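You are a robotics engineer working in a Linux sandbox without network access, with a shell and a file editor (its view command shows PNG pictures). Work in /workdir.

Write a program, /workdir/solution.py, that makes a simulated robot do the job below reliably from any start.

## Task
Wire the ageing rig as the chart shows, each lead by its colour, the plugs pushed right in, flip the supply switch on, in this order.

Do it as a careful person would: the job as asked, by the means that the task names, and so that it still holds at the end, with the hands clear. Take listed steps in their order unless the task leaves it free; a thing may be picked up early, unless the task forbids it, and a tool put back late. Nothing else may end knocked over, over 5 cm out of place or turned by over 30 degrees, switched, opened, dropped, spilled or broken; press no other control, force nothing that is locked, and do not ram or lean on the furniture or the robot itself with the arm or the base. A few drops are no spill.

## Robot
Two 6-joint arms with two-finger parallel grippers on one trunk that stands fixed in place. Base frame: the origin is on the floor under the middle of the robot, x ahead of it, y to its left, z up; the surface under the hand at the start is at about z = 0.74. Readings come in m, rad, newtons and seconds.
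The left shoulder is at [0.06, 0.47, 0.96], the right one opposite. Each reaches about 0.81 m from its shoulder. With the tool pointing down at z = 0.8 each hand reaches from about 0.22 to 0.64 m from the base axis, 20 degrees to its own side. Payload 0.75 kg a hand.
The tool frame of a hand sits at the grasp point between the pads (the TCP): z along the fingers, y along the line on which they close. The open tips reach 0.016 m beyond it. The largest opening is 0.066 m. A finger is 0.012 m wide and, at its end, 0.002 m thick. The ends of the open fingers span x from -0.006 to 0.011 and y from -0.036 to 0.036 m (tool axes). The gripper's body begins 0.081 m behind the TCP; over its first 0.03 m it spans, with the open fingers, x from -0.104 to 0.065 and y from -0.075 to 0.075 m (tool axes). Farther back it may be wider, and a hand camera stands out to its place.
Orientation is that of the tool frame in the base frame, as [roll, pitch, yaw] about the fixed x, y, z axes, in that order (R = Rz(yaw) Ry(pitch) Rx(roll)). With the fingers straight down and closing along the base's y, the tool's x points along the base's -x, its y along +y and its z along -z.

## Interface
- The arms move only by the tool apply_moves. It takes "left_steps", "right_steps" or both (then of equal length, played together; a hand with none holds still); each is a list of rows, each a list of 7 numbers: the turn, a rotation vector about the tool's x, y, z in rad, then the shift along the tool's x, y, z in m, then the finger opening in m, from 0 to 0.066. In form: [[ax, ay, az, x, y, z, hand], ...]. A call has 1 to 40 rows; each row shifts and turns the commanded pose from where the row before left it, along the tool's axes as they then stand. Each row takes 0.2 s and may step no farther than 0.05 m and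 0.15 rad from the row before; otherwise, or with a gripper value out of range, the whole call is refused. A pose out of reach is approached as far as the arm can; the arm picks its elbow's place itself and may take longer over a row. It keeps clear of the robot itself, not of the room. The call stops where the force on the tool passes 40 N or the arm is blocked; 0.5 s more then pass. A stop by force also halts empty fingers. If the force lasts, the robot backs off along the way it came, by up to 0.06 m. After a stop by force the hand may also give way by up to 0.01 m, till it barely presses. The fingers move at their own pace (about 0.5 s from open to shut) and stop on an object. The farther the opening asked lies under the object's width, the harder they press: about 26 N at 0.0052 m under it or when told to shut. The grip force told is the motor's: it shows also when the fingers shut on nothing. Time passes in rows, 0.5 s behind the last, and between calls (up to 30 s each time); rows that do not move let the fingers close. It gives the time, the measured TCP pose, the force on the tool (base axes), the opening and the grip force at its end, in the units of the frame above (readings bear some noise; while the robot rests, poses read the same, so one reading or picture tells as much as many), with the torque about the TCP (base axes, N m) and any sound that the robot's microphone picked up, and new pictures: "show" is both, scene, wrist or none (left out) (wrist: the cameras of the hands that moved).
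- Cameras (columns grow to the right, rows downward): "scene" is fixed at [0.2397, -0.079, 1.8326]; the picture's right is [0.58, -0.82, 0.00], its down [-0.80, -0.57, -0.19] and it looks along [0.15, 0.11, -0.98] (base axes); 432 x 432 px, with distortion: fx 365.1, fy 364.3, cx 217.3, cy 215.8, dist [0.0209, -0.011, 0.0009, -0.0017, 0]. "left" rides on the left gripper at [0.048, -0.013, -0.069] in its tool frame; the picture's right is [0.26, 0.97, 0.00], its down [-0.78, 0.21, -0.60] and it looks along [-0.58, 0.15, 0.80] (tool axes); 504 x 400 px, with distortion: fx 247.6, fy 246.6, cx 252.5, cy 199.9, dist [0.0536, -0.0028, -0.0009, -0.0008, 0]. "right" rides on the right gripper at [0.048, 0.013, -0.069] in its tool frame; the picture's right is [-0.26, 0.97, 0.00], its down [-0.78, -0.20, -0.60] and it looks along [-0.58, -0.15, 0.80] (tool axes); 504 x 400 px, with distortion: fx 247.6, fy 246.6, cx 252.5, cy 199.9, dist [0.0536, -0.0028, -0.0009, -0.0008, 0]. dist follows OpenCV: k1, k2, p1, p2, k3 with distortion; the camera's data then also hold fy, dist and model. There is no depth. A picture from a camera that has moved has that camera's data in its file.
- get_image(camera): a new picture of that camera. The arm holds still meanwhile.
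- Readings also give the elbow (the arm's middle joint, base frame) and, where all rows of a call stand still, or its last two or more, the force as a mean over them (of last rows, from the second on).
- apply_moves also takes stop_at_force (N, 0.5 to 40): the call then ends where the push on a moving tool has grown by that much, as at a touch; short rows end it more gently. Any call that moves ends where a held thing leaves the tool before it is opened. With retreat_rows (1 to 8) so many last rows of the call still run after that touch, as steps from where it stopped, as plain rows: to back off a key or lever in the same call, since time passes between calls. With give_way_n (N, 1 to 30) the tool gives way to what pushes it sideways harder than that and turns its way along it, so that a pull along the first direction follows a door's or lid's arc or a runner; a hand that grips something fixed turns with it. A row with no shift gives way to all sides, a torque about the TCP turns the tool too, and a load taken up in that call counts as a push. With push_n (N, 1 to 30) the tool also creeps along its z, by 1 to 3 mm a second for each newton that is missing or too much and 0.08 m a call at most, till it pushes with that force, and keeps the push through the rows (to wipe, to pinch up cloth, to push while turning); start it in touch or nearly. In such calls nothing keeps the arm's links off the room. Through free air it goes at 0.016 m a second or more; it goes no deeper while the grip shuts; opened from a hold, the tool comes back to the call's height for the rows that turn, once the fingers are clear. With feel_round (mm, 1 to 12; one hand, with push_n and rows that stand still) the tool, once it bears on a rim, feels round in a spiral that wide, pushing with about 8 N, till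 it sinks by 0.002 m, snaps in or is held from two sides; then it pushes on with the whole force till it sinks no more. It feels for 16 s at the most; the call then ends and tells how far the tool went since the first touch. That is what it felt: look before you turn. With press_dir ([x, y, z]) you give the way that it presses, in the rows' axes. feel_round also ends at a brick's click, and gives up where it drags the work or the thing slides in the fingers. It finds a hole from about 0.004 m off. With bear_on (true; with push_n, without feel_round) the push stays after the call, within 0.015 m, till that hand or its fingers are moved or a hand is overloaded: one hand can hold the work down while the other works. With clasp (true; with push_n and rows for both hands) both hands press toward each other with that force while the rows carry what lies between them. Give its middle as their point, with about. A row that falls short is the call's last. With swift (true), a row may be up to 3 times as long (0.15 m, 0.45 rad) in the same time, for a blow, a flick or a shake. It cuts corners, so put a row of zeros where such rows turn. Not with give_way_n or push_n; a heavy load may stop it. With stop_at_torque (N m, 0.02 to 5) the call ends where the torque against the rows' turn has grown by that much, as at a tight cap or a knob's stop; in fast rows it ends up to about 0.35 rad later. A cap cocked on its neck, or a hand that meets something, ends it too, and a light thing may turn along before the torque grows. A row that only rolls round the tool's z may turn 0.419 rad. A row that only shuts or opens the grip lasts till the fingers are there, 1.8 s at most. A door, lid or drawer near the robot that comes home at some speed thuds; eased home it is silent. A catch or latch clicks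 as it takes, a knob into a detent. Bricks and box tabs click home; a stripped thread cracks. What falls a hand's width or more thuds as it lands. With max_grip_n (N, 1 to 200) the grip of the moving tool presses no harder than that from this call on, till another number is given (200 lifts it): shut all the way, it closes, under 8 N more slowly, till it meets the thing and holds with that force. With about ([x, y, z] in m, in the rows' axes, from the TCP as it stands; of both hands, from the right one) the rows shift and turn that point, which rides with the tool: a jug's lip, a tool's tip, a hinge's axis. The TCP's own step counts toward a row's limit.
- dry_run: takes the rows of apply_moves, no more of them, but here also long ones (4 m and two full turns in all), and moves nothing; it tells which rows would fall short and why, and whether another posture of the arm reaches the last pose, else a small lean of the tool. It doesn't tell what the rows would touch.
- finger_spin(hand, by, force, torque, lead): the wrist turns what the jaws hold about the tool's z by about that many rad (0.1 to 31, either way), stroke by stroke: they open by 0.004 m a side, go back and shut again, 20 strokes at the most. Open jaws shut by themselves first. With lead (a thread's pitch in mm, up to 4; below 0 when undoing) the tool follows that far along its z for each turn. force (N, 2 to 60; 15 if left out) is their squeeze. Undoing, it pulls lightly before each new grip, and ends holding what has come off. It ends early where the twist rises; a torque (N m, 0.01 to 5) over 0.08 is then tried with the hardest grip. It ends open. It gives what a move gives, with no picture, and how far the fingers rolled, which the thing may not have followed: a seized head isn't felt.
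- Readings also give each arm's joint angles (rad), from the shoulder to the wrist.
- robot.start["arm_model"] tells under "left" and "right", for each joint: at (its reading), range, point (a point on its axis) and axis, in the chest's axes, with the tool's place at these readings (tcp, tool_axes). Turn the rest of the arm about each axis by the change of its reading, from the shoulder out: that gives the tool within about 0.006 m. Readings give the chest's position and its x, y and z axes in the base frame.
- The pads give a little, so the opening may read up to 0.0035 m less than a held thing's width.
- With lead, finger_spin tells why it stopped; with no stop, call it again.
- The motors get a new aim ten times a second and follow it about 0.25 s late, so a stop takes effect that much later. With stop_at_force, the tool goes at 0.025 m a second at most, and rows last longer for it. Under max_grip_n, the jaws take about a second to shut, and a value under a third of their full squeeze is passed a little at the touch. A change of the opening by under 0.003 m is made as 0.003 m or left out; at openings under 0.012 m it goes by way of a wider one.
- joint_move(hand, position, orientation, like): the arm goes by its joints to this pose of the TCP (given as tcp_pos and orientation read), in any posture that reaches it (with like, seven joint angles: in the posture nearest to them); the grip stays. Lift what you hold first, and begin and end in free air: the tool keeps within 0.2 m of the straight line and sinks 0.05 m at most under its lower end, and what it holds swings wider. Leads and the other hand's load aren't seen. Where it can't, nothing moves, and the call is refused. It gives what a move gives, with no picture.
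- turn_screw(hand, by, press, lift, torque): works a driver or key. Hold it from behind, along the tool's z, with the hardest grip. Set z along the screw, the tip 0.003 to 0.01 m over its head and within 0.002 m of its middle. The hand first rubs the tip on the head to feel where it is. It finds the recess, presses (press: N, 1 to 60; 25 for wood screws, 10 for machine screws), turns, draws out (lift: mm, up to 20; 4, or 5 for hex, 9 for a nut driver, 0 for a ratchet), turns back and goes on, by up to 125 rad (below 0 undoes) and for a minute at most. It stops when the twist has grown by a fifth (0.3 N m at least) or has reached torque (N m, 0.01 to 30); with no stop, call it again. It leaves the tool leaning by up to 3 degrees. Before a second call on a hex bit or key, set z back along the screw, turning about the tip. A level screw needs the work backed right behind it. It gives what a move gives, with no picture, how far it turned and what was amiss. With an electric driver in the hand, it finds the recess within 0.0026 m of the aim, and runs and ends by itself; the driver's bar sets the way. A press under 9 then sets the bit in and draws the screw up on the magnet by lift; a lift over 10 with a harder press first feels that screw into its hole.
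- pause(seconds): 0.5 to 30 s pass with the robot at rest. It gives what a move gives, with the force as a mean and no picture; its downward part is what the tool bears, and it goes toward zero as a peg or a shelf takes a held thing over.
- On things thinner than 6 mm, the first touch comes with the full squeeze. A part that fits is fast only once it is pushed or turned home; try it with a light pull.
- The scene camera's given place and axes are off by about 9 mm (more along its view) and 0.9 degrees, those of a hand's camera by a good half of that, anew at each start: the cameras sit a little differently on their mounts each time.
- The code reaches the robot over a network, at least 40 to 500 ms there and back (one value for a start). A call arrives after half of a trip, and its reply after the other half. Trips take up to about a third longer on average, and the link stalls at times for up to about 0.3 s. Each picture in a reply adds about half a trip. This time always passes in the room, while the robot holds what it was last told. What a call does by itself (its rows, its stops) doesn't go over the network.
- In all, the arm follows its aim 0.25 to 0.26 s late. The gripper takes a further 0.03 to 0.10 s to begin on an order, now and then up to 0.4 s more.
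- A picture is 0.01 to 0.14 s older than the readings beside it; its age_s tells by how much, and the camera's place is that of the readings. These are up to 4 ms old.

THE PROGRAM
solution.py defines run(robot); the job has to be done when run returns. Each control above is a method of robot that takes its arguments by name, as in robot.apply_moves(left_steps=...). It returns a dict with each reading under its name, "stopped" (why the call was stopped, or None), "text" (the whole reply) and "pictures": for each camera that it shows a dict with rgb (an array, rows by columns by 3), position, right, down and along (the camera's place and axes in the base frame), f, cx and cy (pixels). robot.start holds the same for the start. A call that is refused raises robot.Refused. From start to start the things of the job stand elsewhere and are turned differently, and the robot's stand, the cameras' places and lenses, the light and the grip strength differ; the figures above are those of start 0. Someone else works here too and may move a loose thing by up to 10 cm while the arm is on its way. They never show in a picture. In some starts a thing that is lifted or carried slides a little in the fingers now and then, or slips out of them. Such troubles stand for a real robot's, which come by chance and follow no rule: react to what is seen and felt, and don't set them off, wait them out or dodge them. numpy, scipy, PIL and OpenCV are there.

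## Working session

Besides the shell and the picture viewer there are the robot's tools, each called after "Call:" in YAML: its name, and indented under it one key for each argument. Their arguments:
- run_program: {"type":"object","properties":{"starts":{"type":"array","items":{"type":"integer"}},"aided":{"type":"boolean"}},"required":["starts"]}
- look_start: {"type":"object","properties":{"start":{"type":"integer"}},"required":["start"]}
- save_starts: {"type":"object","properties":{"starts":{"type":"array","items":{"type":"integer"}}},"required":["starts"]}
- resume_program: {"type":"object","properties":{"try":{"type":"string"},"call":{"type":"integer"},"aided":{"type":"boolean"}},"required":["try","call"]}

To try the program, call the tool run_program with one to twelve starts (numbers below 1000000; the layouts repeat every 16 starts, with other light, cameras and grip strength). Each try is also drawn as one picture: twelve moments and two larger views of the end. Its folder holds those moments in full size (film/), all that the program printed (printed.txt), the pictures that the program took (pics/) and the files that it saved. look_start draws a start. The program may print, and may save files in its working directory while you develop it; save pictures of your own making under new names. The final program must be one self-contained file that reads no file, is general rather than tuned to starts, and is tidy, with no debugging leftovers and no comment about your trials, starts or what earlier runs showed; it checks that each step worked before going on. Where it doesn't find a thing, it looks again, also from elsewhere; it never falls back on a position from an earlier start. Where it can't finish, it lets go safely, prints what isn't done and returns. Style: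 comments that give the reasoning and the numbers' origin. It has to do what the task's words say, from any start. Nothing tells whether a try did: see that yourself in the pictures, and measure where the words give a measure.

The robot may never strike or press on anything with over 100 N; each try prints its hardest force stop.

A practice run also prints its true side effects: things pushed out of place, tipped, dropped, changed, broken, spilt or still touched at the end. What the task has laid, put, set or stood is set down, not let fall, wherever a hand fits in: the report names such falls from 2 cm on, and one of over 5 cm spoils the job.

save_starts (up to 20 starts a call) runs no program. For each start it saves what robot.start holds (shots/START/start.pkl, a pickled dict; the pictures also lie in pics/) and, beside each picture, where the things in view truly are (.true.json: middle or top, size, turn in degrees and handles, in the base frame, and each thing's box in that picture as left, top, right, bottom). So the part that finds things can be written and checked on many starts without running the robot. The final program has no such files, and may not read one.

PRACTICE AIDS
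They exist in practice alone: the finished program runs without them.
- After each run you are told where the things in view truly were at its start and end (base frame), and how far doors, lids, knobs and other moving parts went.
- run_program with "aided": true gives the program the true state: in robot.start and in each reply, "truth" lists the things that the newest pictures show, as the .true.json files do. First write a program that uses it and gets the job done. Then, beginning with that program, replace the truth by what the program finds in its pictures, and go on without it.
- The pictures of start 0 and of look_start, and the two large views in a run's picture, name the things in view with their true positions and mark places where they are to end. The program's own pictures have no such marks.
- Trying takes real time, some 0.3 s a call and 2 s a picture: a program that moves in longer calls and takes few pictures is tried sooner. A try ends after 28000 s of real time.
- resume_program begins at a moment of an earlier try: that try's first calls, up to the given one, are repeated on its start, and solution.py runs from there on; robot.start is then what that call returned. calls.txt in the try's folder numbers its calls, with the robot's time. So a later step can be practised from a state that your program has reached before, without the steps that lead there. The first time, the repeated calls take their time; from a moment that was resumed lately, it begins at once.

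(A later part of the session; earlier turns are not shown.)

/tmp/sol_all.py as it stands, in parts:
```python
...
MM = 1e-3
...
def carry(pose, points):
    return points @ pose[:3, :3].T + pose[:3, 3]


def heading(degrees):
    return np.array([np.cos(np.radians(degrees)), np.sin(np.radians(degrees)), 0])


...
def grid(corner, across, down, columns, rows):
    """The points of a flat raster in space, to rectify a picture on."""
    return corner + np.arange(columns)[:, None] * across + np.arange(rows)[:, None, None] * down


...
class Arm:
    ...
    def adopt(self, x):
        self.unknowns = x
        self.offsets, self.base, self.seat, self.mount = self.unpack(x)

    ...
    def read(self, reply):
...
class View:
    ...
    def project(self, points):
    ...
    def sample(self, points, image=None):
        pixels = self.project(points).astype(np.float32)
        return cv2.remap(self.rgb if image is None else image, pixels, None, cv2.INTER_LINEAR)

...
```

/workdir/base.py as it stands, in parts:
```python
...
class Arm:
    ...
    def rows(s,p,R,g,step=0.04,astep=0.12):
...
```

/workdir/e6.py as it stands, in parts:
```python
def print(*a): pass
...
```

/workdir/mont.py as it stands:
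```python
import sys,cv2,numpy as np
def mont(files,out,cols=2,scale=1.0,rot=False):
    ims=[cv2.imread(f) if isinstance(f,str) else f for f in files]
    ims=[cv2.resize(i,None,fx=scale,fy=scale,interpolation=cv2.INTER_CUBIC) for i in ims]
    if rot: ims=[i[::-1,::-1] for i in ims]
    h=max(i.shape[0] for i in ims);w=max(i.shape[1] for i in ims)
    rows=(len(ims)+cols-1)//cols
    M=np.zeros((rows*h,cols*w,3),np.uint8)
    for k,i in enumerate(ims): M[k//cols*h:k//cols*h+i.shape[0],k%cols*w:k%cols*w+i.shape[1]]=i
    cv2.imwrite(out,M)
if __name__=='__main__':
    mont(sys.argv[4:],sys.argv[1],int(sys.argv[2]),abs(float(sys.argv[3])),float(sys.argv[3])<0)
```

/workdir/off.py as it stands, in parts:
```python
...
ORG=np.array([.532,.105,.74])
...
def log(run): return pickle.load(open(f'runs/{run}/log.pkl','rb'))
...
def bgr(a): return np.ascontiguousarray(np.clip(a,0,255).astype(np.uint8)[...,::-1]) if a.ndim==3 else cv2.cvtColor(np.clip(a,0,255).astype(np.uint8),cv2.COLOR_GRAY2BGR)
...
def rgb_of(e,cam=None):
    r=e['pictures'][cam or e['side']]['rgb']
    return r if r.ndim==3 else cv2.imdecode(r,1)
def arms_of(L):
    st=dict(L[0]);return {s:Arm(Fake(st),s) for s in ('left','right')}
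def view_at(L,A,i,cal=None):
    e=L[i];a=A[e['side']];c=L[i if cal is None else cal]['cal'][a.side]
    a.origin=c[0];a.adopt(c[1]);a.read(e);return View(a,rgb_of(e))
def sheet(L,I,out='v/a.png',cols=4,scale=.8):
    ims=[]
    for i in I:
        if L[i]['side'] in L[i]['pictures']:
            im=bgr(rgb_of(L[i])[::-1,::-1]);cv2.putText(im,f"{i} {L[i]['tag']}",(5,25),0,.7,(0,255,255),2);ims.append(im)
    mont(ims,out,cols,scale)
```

View /workdir/v/a.png

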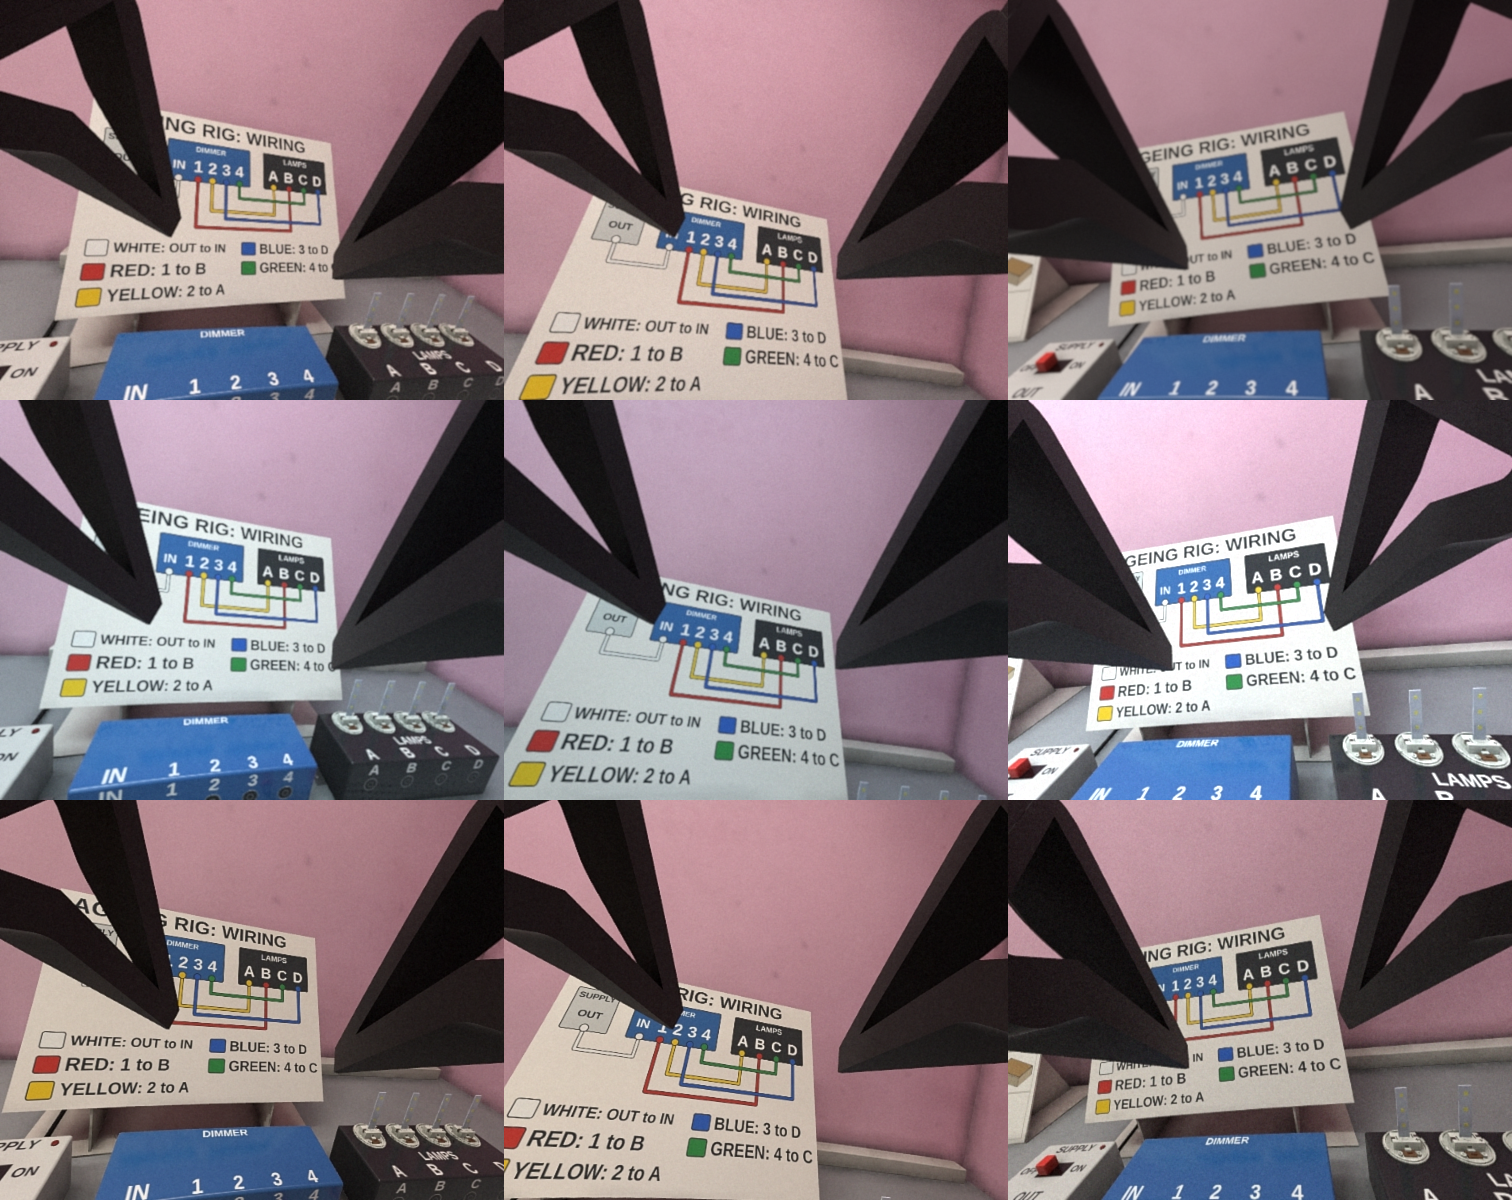

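View /workdir/v/b.png

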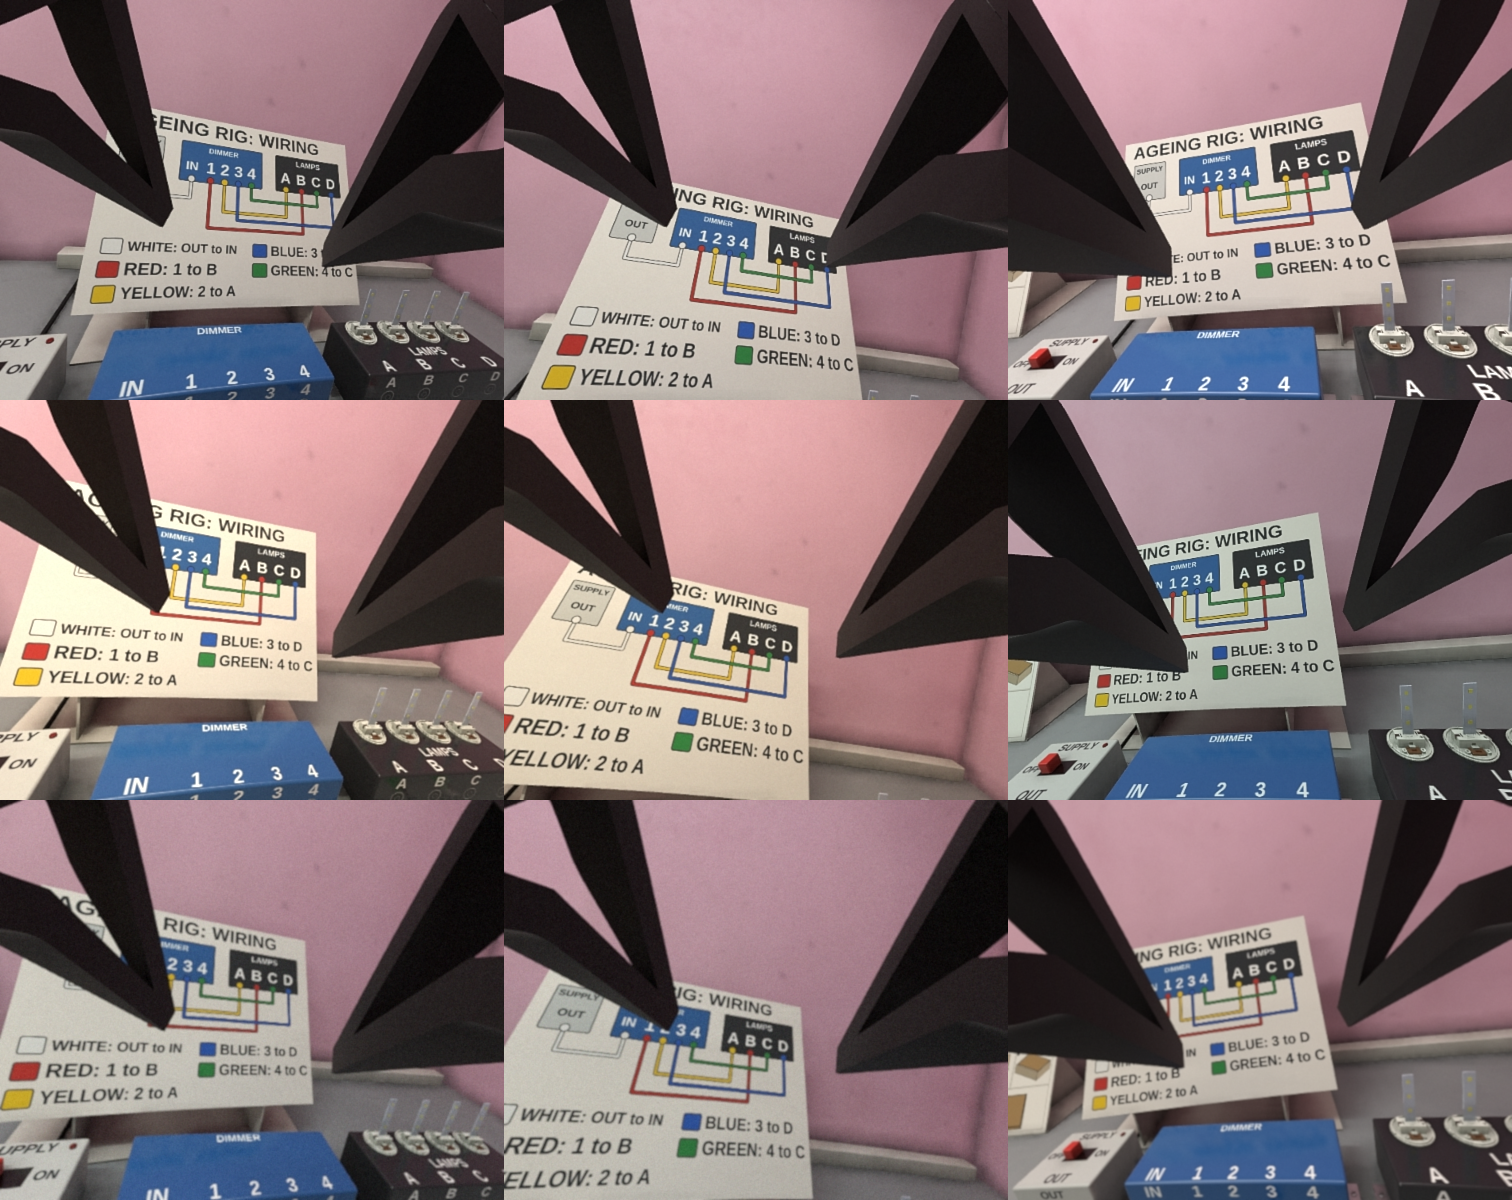

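```bash
cd /workdir; python3 -c "
from off import *
ims=[]
for s in (1,2,8):
    L=log(f'008_start{s}')
    for i in (15,14,28,29):
        ims.append(bgr(rgb_of(L[i])[::-1,::-1]))
mont(ims,'v/a.png',4,.95)
L=log('008_start2')
I=[i for i in range(30,len(L)) if L[i]['side'] in L[i]['pictures']]
print(I)
sheet(L,I[:10]+I[-11:-1],'v/b.png',5,.75)
"
```

```text
[30, 31, 33, 37, 38, 39, 40, 41, 53, 54, 55, 56, 58, 62, 63, 64, 65, 66, 79, 81, 82, 83, 84, 86, 90, 91, 92, 93, 94, 106, 107, 108, 109, 111, 115, 116, 117, 118, 119, 126, 128, 129, 130, 131, 133, 136, 137, 138, 139, 140, 151, 152, 153, 154, 155, 157, 161, 162, 163, 164, 165, 175, 176, 177, 178, 180, 184, 185, 186, 187, 188, 199, 200, 201, 202, 204, 208, 209, 210, 211, 212, 223, 224, 225]
```

View /workdir/v/a.png

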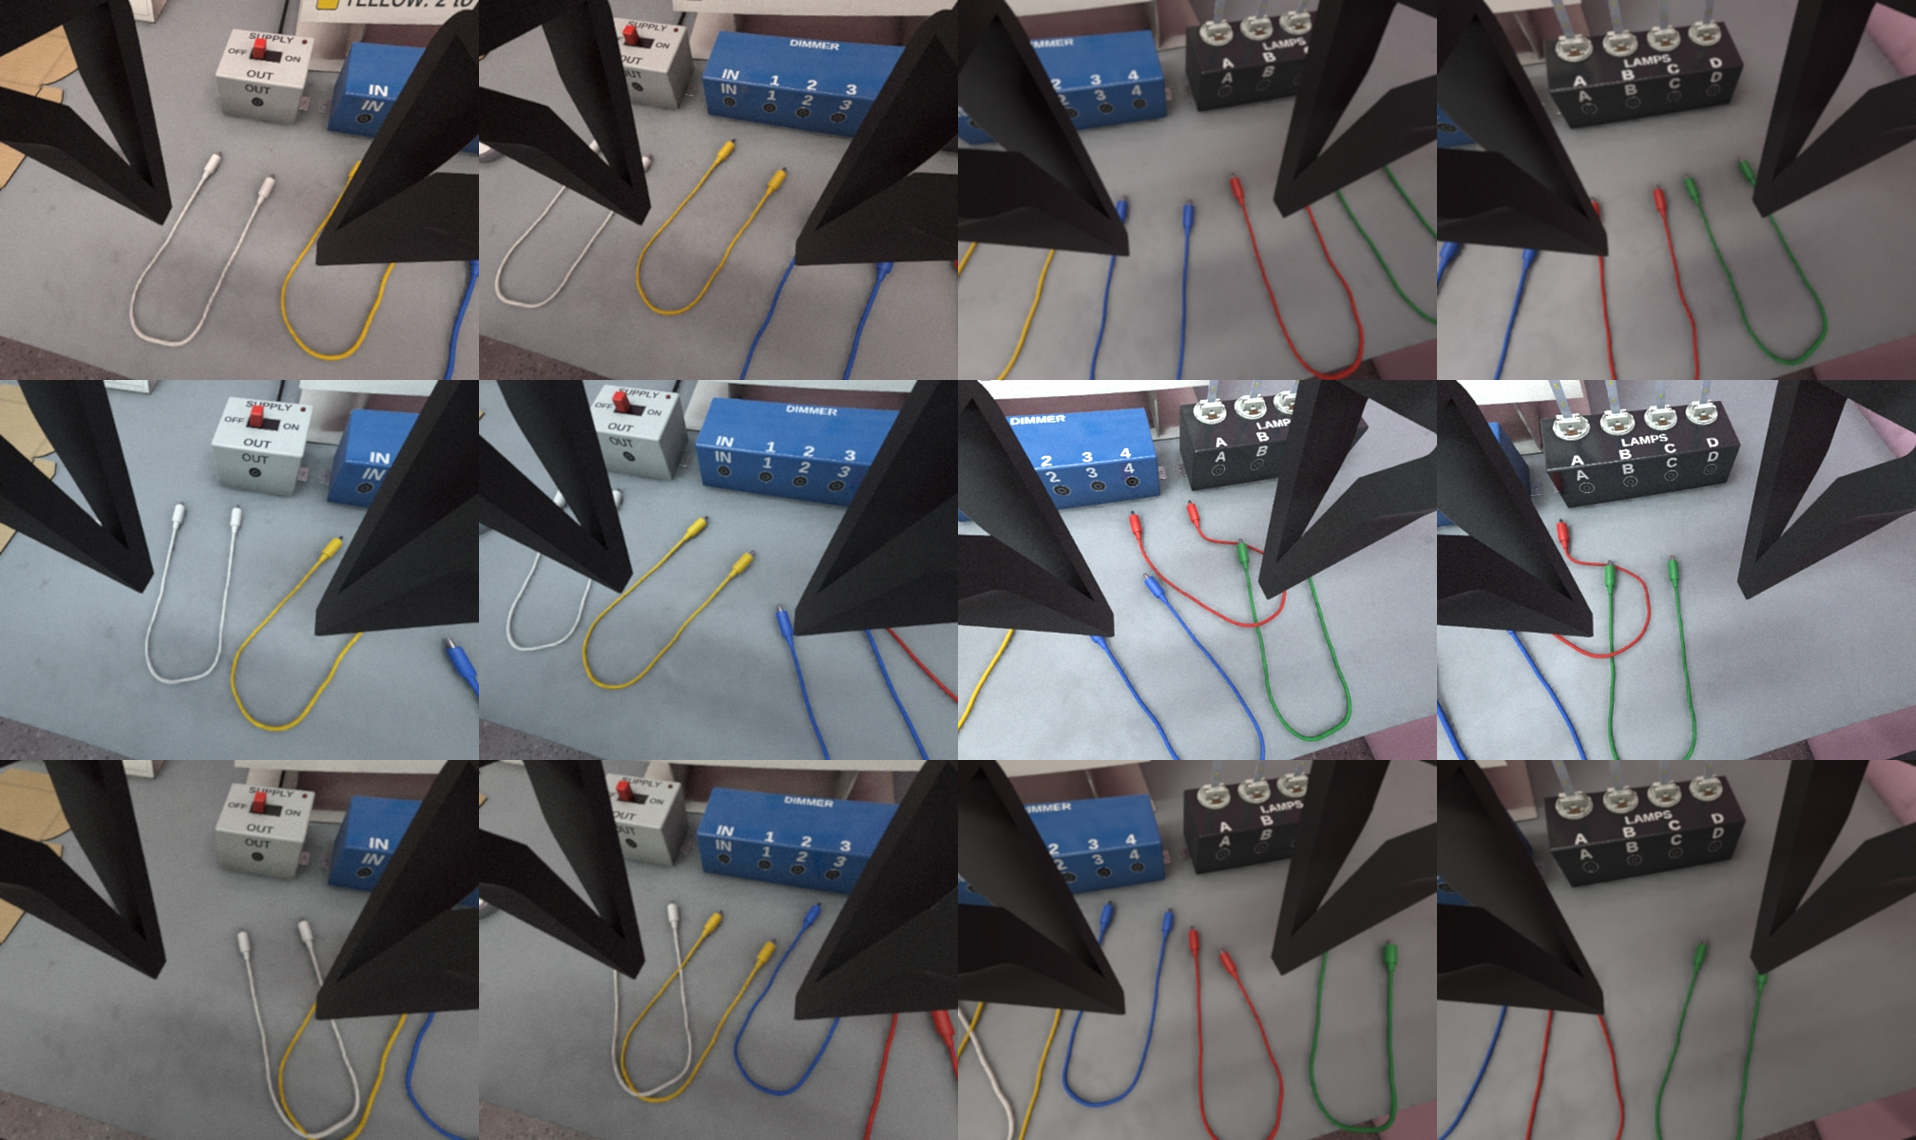

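View /workdir/v/b.png

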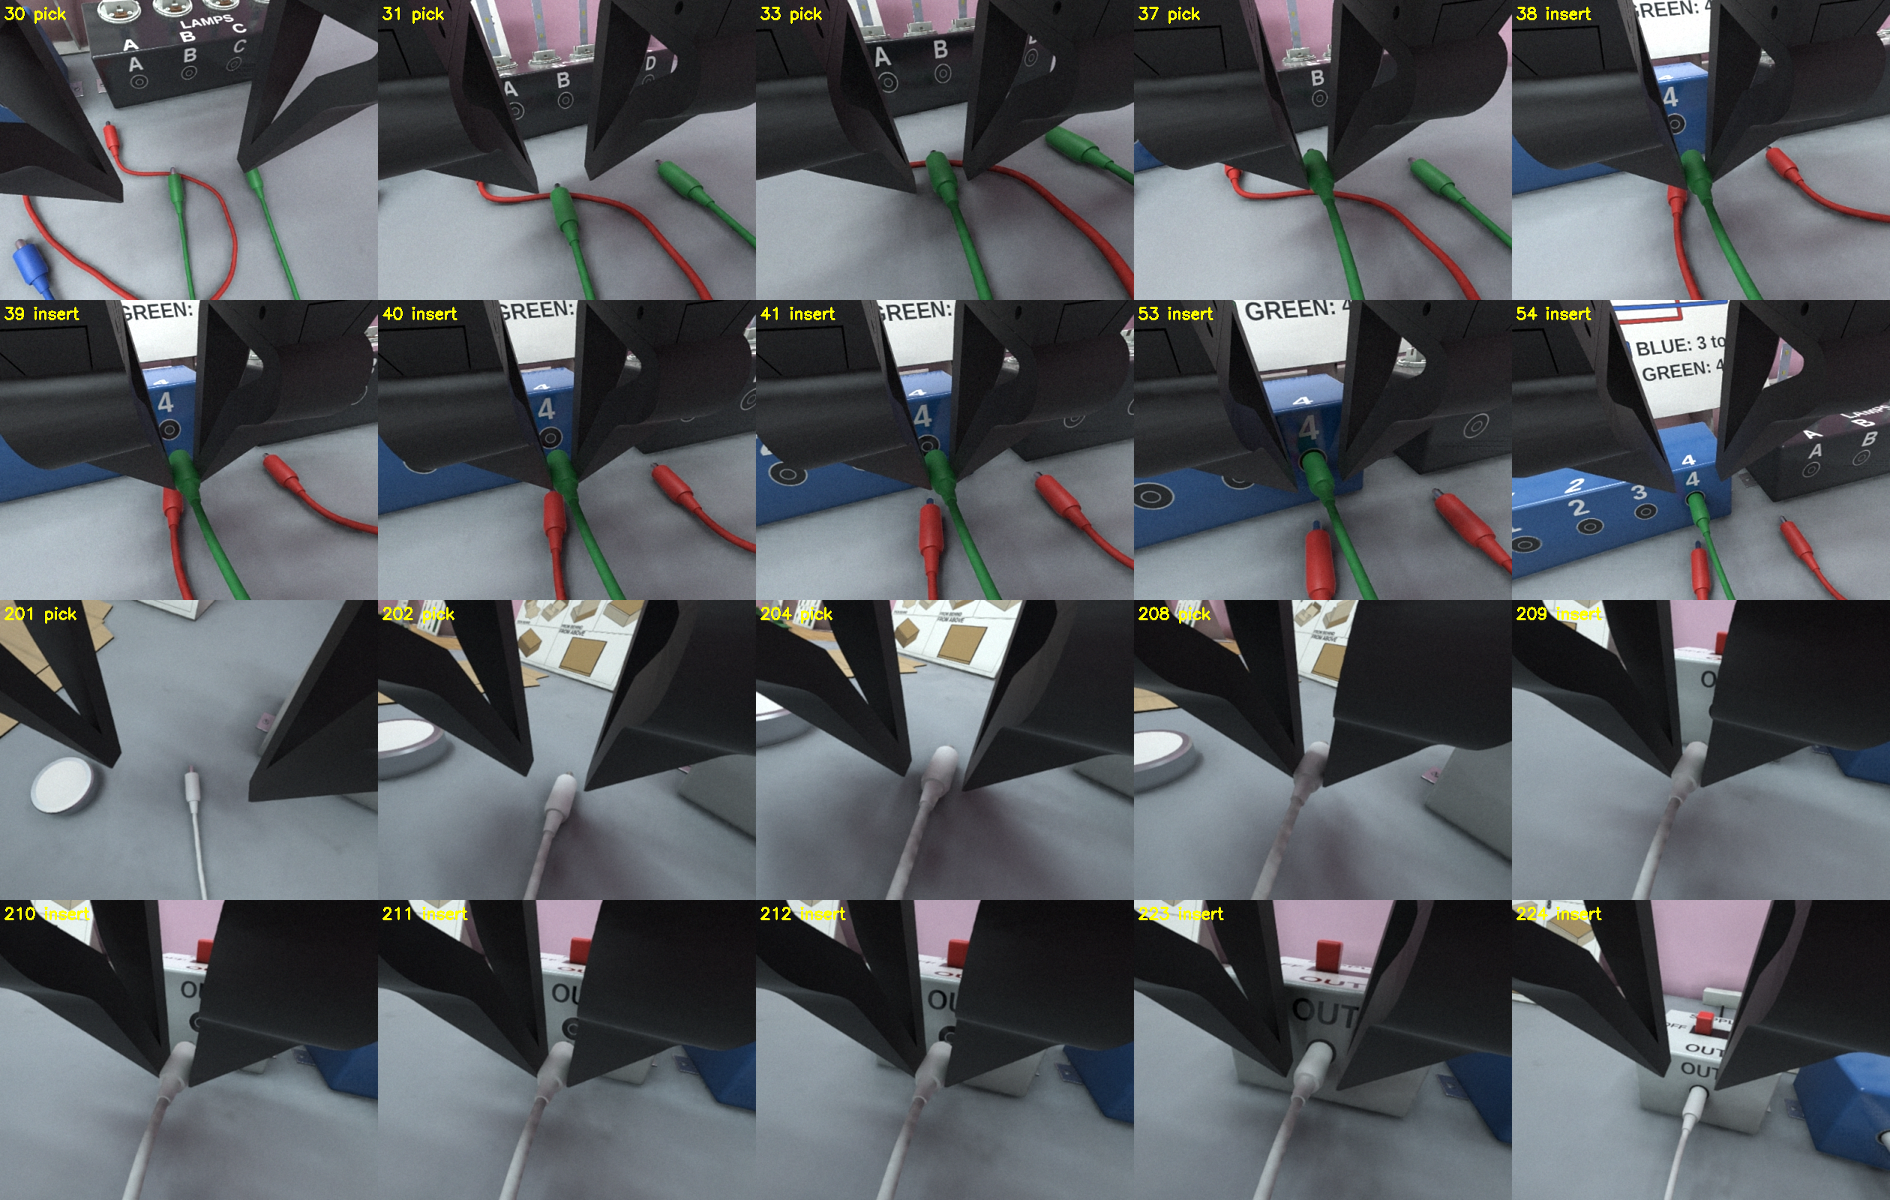

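```bash
cd /workdir; cat > f1.py <<'E'
from off import *
ims=[]
L=log('008_start2');A=arms_of(L)
for i in (13,202,27,54):
    v=view_at(L,A,i);w=v.opening
    for sg in (1,-1):
        P=grid(np.array([.03,sg*w/2,-.07]),-.25*MM*X,.25*MM*Z,300,380)
        im=bgr(255*(v.sample(carry(v.hand,P))/255)**.5)
        for k in range(0,300,40): cv2.line(im,(k,0),(k,380),(0,255,0) if k==120 else (0,120,0),1)
        for k in range(0,380,40): cv2.line(im,(0,k),(300,k),(0,255,0) if k==280 else (0,120,0),1)
        cv2.putText(im,f'{i} {v.arm.side} {sg}',(5,15),0,.5,(0,255,255));ims.append(im)
mont(ims,'v/a.png',4,1.3)
E
python3 f1.py
```

```text
(no output)
```

View /workdir/v/a.png

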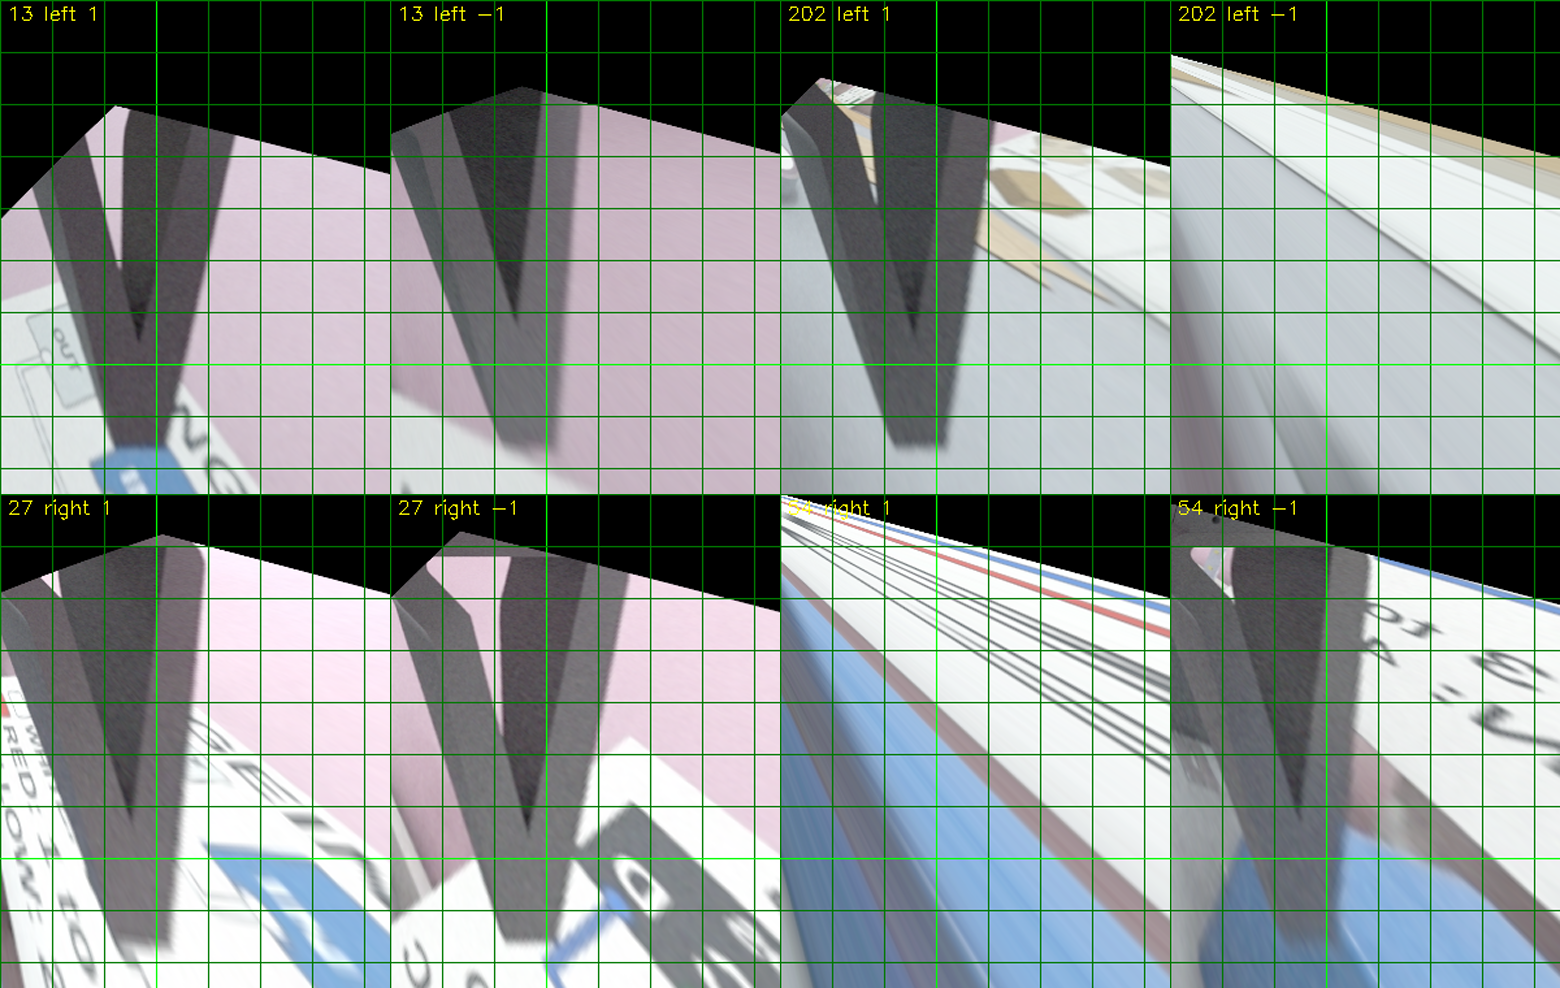

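```bash
cd /workdir; cat > f2.py <<'E'
from off import *
ims=[]
F=np.array([[8,0,16],[-2,0,16],[8,2,16],[-2,2,16],[31,0,-52],[-16,0,-52],[31,24,-52],[-12,24,-52]])*MM
for s,I in ((2,(13,202,208,27,54,38)),(5,(13,15,27,31,37,39))):
  L=log(f'008_start{s}');A=arms_of(L)
  for i in I:
    v=view_at(L,A,i);w=v.opening
    im=bgr(255*(v.rgb/255)**.6)
    for sg in (1,-1):
        p=v.project(carry(v.hand,(F+Y*w/2)*[1,sg,1]))
        cv2.polylines(im,[cv2.convexHull(p.astype(np.int32))],True,(0,255,0))
    ims.append(im[::-1,::-1])
mont(ims,'v/a.png',4,.95)
E
python3 f2.py
```

```text
(no output)
```

View /workdir/v/a.png

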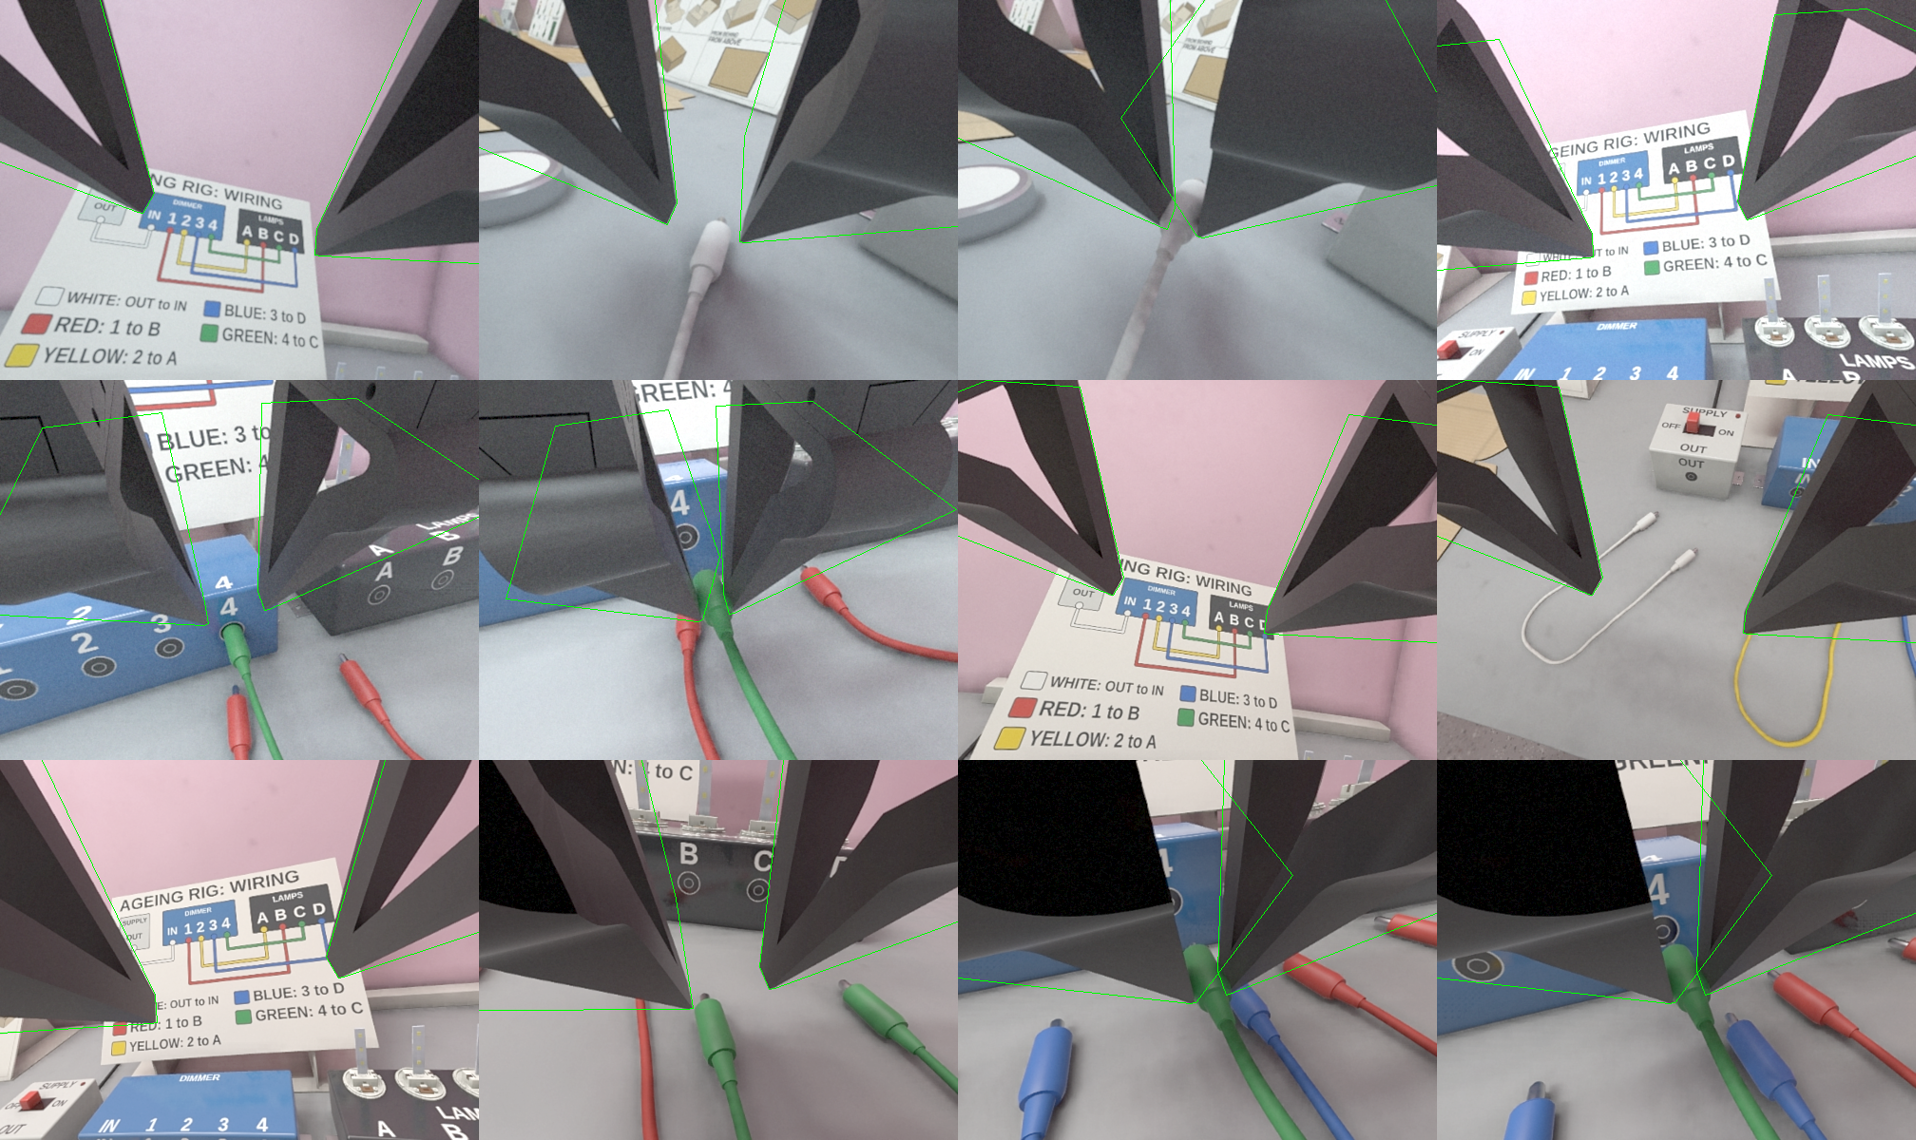

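```bash
cd /workdir; cat > f3.py <<'E'
from off import *
W=np.exp(2j*np.pi*np.arange(3)/3)
R={}
for s in (1,2,3,5,6,8):
  L=log(f'008_start{s}');A=arms_of(L)
  for i in (14,15,28,29):
    v=view_at(L,A,i)
    tab=np.median(v.rgb[:130].reshape(-1,3),0)
    out=[]
    for t in L[i]['truth']:
        if t['name'].endswith('plug'):
            c=v.sample((t['centre']-ORG)[None,None],cv2.blur(v.rgb,(3,3)))[0,0]
            z=np.log((c+10)/(tab+10))@W
            if c.max()>60: out.append(f"{t['name'][0]}:{np.degrees(np.angle(z)):.0f}/{abs(z):.2f}/{(c/tab).mean():.2f}")
    print(s,i,tab,*out)
E
python3 f3.py
```

```text
1 14 [124. 116. 115.] w:50/0.03/1.53 y:53/1.10/1.23 y:52/1.08/1.14 b:-136/0.44/0.59
1 15 [141. 133. 131.] w:60/0.02/1.64 w:29/0.04/1.56 y:44/0.52/0.34
1 28 [124. 119. 120.] r:4/0.83/0.78 b:-143/0.70/0.77 b:-143/0.69/0.86
1 29 [120. 113. 115.] r:4/0.80/0.89 b:-146/0.85/0.70 b:-140/0.53/0.46 g:130/0.49/0.73 g:130/0.51/0.57
2 14 [124. 134. 141.] w:38/0.05/1.53 w:22/0.04/0.70 y:53/1.17/1.11 y:52/1.11/1.12 b:-144/0.65/0.97
2 15 [132. 142. 149.] w:33/0.05/1.68 w:38/0.05/1.71 y:52/1.12/1.09 b:-146/0.79/0.80
2 28 [172. 180. 189.] r:3/0.84/0.90 r:4/0.88/0.86 b:4/0.03/0.34 b:-145/0.62/0.94 g:128/0.47/0.71
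2 29 [151. 157. 167.] r:47/0.03/0.37 r:4/0.86/0.93 g:129/0.51/0.80 g:129/0.48/0.81
3 14 [123. 115. 111.] y:53/1.09/1.17 y:52/1.14/1.11 b:-141/0.67/0.84
3 15 [140. 132. 128.] w:50/0.02/1.66 w:34/0.04/1.56 y:52/1.03/1.12
3 28 [130. 126. 125.] r:3/0.86/0.87 r:3/0.88/0.88 b:-138/0.59/0.47 b:-143/0.73/0.83
3 29 [125. 119. 119.] g:130/0.47/0.81 g:131/0.49/0.61
5 14 [130. 126. 124.] y:53/1.02/1.28 y:52/1.00/1.26 b:-142/0.69/0.94
5 15 [125. 122. 120.] w:42/0.03/1.51 w:41/0.03/1.45
5 28 [144. 138. 138.] r:3/0.76/0.82 r:4/0.85/0.74 b:-144/0.76/0.84 b:-144/0.69/0.95
5 29 [136. 129. 129.] r:2/0.69/0.42 r:4/0.77/0.93 g:130/0.45/0.79 g:130/0.48/0.66
6 14 [127. 118. 109.] y:53/1.05/1.29 y:52/1.03/1.25
6 15 [139. 130. 119.] w:90/0.01/1.65 w:64/0.01/1.69
6 28 [114. 118. 115.] r:2/0.92/0.74 b:-143/0.67/0.99 b:-143/0.67/0.99 g:133/0.54/0.70
6 29 [102. 105. 105.] r:4/0.96/0.76 r:3/0.92/0.84 g:131/0.60/0.74 g:131/0.56/0.80
8 14 [108. 107. 107.] w:47/0.03/1.82 r:3/0.78/0.92 y:53/1.17/1.15 y:52/1.18/1.06 b:-144/0.83/0.86
8 15 [109. 108. 108.] w:54/0.04/1.68 w:50/0.04/1.66
8 28 [123. 118. 117.] r:3/0.90/0.75 r:3/0.82/0.83 b:-145/0.83/0.70 b:-144/0.81/0.77 g:130/0.56/0.69
8 29 [111. 105. 105.] g:129/0.57/0.58 g:127/0.43/0.52
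```

```bash
cd /workdir; cat > f4.py <<'E'
from off import *
def near(e,p):
    T=[t for t in e['truth'] if t['name'].endswith('plug')]
    t=min(T,key=lambda t:norm(t['centre']-ORG-p));return t
if __name__=='__main__':
  for s in (1,2,3,5,6,8):
    L=log(f'008_start{s}');A=arms_of(L)
    def hand(i):
        e=L[i];a=A[e['side']];c=e['cal'][a.side];a.origin=c[0];a.adopt(c[1]);a.read(e);return a.hand()
    for i in range(31,len(L)-6):
        e=L[i];rows=e['kw'][e['side']+'_steps'];p=L[i-1]
        if rows[0][6]==0 and p['side']==e['side'] and p['kw'][e['side']+'_steps'][-1][6]>0 and L[i+2]['tag'].startswith('insert'):
            hb=hand(i-1);h=hand(i);j=max(k for k in range(i) if L[k]['pictures']);t=near(L[j],h[:3,3]);c=t['centre']-ORG;cz=c[2];c[2]=.0065
            C=np.mean([carry(inv(hand(k)),near(L[k],hand(k)[:3,3])['centre']-ORG) for k in range(i+2,i+6)],0)
            d=carry(h,C)-c;yw=(t['yaw']+180)%180-90
            print(s,i,e['side'][0],t['name'][:3],'z',round(cz*1e3),'tcpz %.1f %.1f'%(hb[2,3]*1e3,h[2,3]*1e3),'F',p[e['side']+'_ft_force'][2],'ds %.1f dz %.1f'%(d@heading(yw)*1e3,d[2]*1e3),(C*1e3).round(1))
E
python3 f4.py
```

```text
1 34 r gre z 6 tcpz 22.7 22.2 F 9.8 ds 0.4 dz 1.2 [ 3.8 -0.1 14.4]
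1 57 r gre z 7 tcpz 20.0 20.1 F 8.7 ds -0.6 dz 0.7 [ 3.  -0.2 12.7]
1 80 r red z 7 tcpz 20.0 20.2 F 7.9 ds -0.7 dz 1.1 [ 3.9 -0.1 11.9]
1 105 r blu z 6 tcpz 20.4 20.1 F 5.3 ds -0.3 dz 1.2 [ 3.3 -0.1 12.1]
1 128 r yel z 6 tcpz 22.0 21.0 F 9.2 ds -0.8 dz 0.1 [ 4.3 -0.1 14. ]
1 152 l whi z 6 tcpz 18.7 18.8 F 7.8 ds 0.3 dz 1.0 [ 0.7 -0.1 11.9]
1 176 l whi z 7 tcpz 18.7 19.0 F 12.5 ds 0.3 dz 0.6 [ 2.7 -0.1 11.7]
2 36 r gre z 7 tcpz 19.4 19.6 F 11.6 ds -0.5 dz 1.5 [ 2.4 -0.2 11.5]
2 61 r gre z 7 tcpz 19.6 19.4 F 11.5 ds 0.5 dz -0.1 [ 2.7 -1.9 12.9]
2 89 r red z 7 tcpz 18.7 19.0 F 8.8 ds 0.2 dz -0.3 [ 3.3 -0.6 12.5]
2 114 r red z 7 tcpz 18.7 19.1 F 6.7 ds 0.4 dz 0.2 [ 2.4 -0.1 12.4]
2 135 r blu z 8 tcpz 21.7 22.6 F 12.0 ds -1.1 dz 1.6 [ 5.1 -0.3 13.6]
2 160 l yel z 6 tcpz 18.4 18.4 F 2.5 ds -0.4 dz 0.1 [ 3.8 -0.  11.2]
2 183 l whi z 6 tcpz 18.4 18.6 F 5.5 ds 1.2 dz 0.4 [ 1.1 -0.4 12.2]
2 207 l whi z 7 tcpz 18.7 18.7 F 8.8 ds 0.6 dz 1.2 [ 3.  -0.6 10.6]
3 35 r gre z 6 tcpz 21.3 20.0 F 9.0 ds -0.3 dz 0.4 [ 4.9 -0.4 12.5]
3 60 r gre z 7 tcpz 18.7 18.8 F 11.8 ds -0.9 dz -0.1 [ 3.6 -0.5 11.9]
3 93 r red z 6 tcpz 18.5 18.5 F 9.1 ds -0.6 dz 1.1 [ 3.2 -0.5 10.5]
3 119 r blu z 7 tcpz 18.8 18.8 F 4.8 ds 0.3 dz 0.6 [ 2.2 -0.6 11.7]
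3 143 l yel z 6 tcpz 18.9 19.2 F 13.9 ds -1.0 dz 3.5 [1.9 0.  9.1]
3 166 l whi z 7 tcpz 19.1 19.4 F 8.9 ds -0.2 dz 1.0 [ 2.4 -0.4 11.9]
5 35 r gre z 6 tcpz 19.9 20.0 F 8.2 ds 0.8 dz 0.5 [ 1.9 -0.4 13.5]
5 59 r gre z 7 tcpz 17.6 17.9 F 7.8 ds -1.2 dz -0.1 [ 3.6 -0.1 11. ]
5 83 r red z 6 tcpz 17.6 17.6 F 6.0 ds -0.3 dz 0.2 [ 2.8 -0.1 10.6]
5 106 r red z 7 tcpz 18.0 18.3 F 4.2 ds -0.9 dz 3.8 [ 3.1 -0.5  7.3]
5 129 r blu z 7 tcpz 21.4 25.5 F 7.5 ds -2.9 dz 0.6 [ 9.9 -0.2 15.8]
5 166 r yel z 6 tcpz 20.7 20.5 F 9.2 ds -2.9 dz 1.4 [ 4.5 -0.2 12. ]
5 189 l whi z 6 tcpz 21.3 21.3 F 8.0 ds -0.4 dz 0.2 [ 4.8 -0.  14. ]
6 36 r gre z 6 tcpz 18.9 18.7 F 8.9 ds 1.3 dz 0.9 [ 1.7 -0.1 11.5]
6 64 r gre z 7 tcpz 18.3 18.4 F 8.5 ds -0.1 dz 0.9 [ 2.7 -0.2 10.8]
6 85 r red z 7 tcpz 21.3 20.4 F 11.2 ds -0.4 dz -0.2 [ 4.4  0.1 13.4]
6 113 r red z 7 tcpz 18.4 18.3 F 9.9 ds -0.4 dz -0.1 [ 2.3  0.1 12. ]
6 137 r blu z 7 tcpz 18.3 18.4 F 7.3 ds -0.1 dz 0.2 [ 3.7 -0.  11.1]
6 161 r blu z 7 tcpz 18.2 18.4 F 7.2 ds 0.2 dz -0.5 [ 2.7 -0.  12.2]
6 186 r yel z 6 tcpz 18.1 18.1 F 7.1 ds -0.0 dz -0.0 [ 1.5 -0.2 12. ]
6 211 l yel z 7 tcpz 18.1 18.1 F 4.9 ds -1.1 dz -0.1 [ 2.7  0.1 11.6]
6 235 l whi z 6 tcpz 18.9 18.9 F 10.6 ds -0.9 dz 2.2 [ 2.7 -0.2  9.9]
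6 259 l whi z 7 tcpz 18.6 18.8 F 9.9 ds 0.0 dz -0.3 [ 2.5  0.1 12.6]
8 36 r gre z 6 tcpz 17.2 17.4 F 5.3 ds 0.4 dz 0.2 [ 0.3 -0.3 11.4]
8 60 r gre z 7 tcpz 16.9 16.8 F 5.4 ds -2.4 dz -0.6 [ 3.6 -0.1 10.3]
8 83 r red z 7 tcpz 17.8 17.6 F 7.7 ds -0.9 dz -0.6 [ 1.7 -0.5 11.9]
8 109 r blu z 6 tcpz 20.8 19.3 F 10.1 ds -0.8 dz 0.2 [ 4.1 -0.  12.1]
8 144 l yel z 7 tcpz 19.0 18.9 F 11.2 ds -0.8 dz 0.2 [ 3.9  0.5 11.6]
8 167 l whi z 7 tcpz 19.2 19.1 F 9.0 ds 0.6 dz -0.1 [ 3.1 -0.2 12.4]
8 189 l whi z 7 tcpz 19.1 19.2 F 9.8 ds 0.4 dz 0.0 [ 1.8  0.2 13. ]
```

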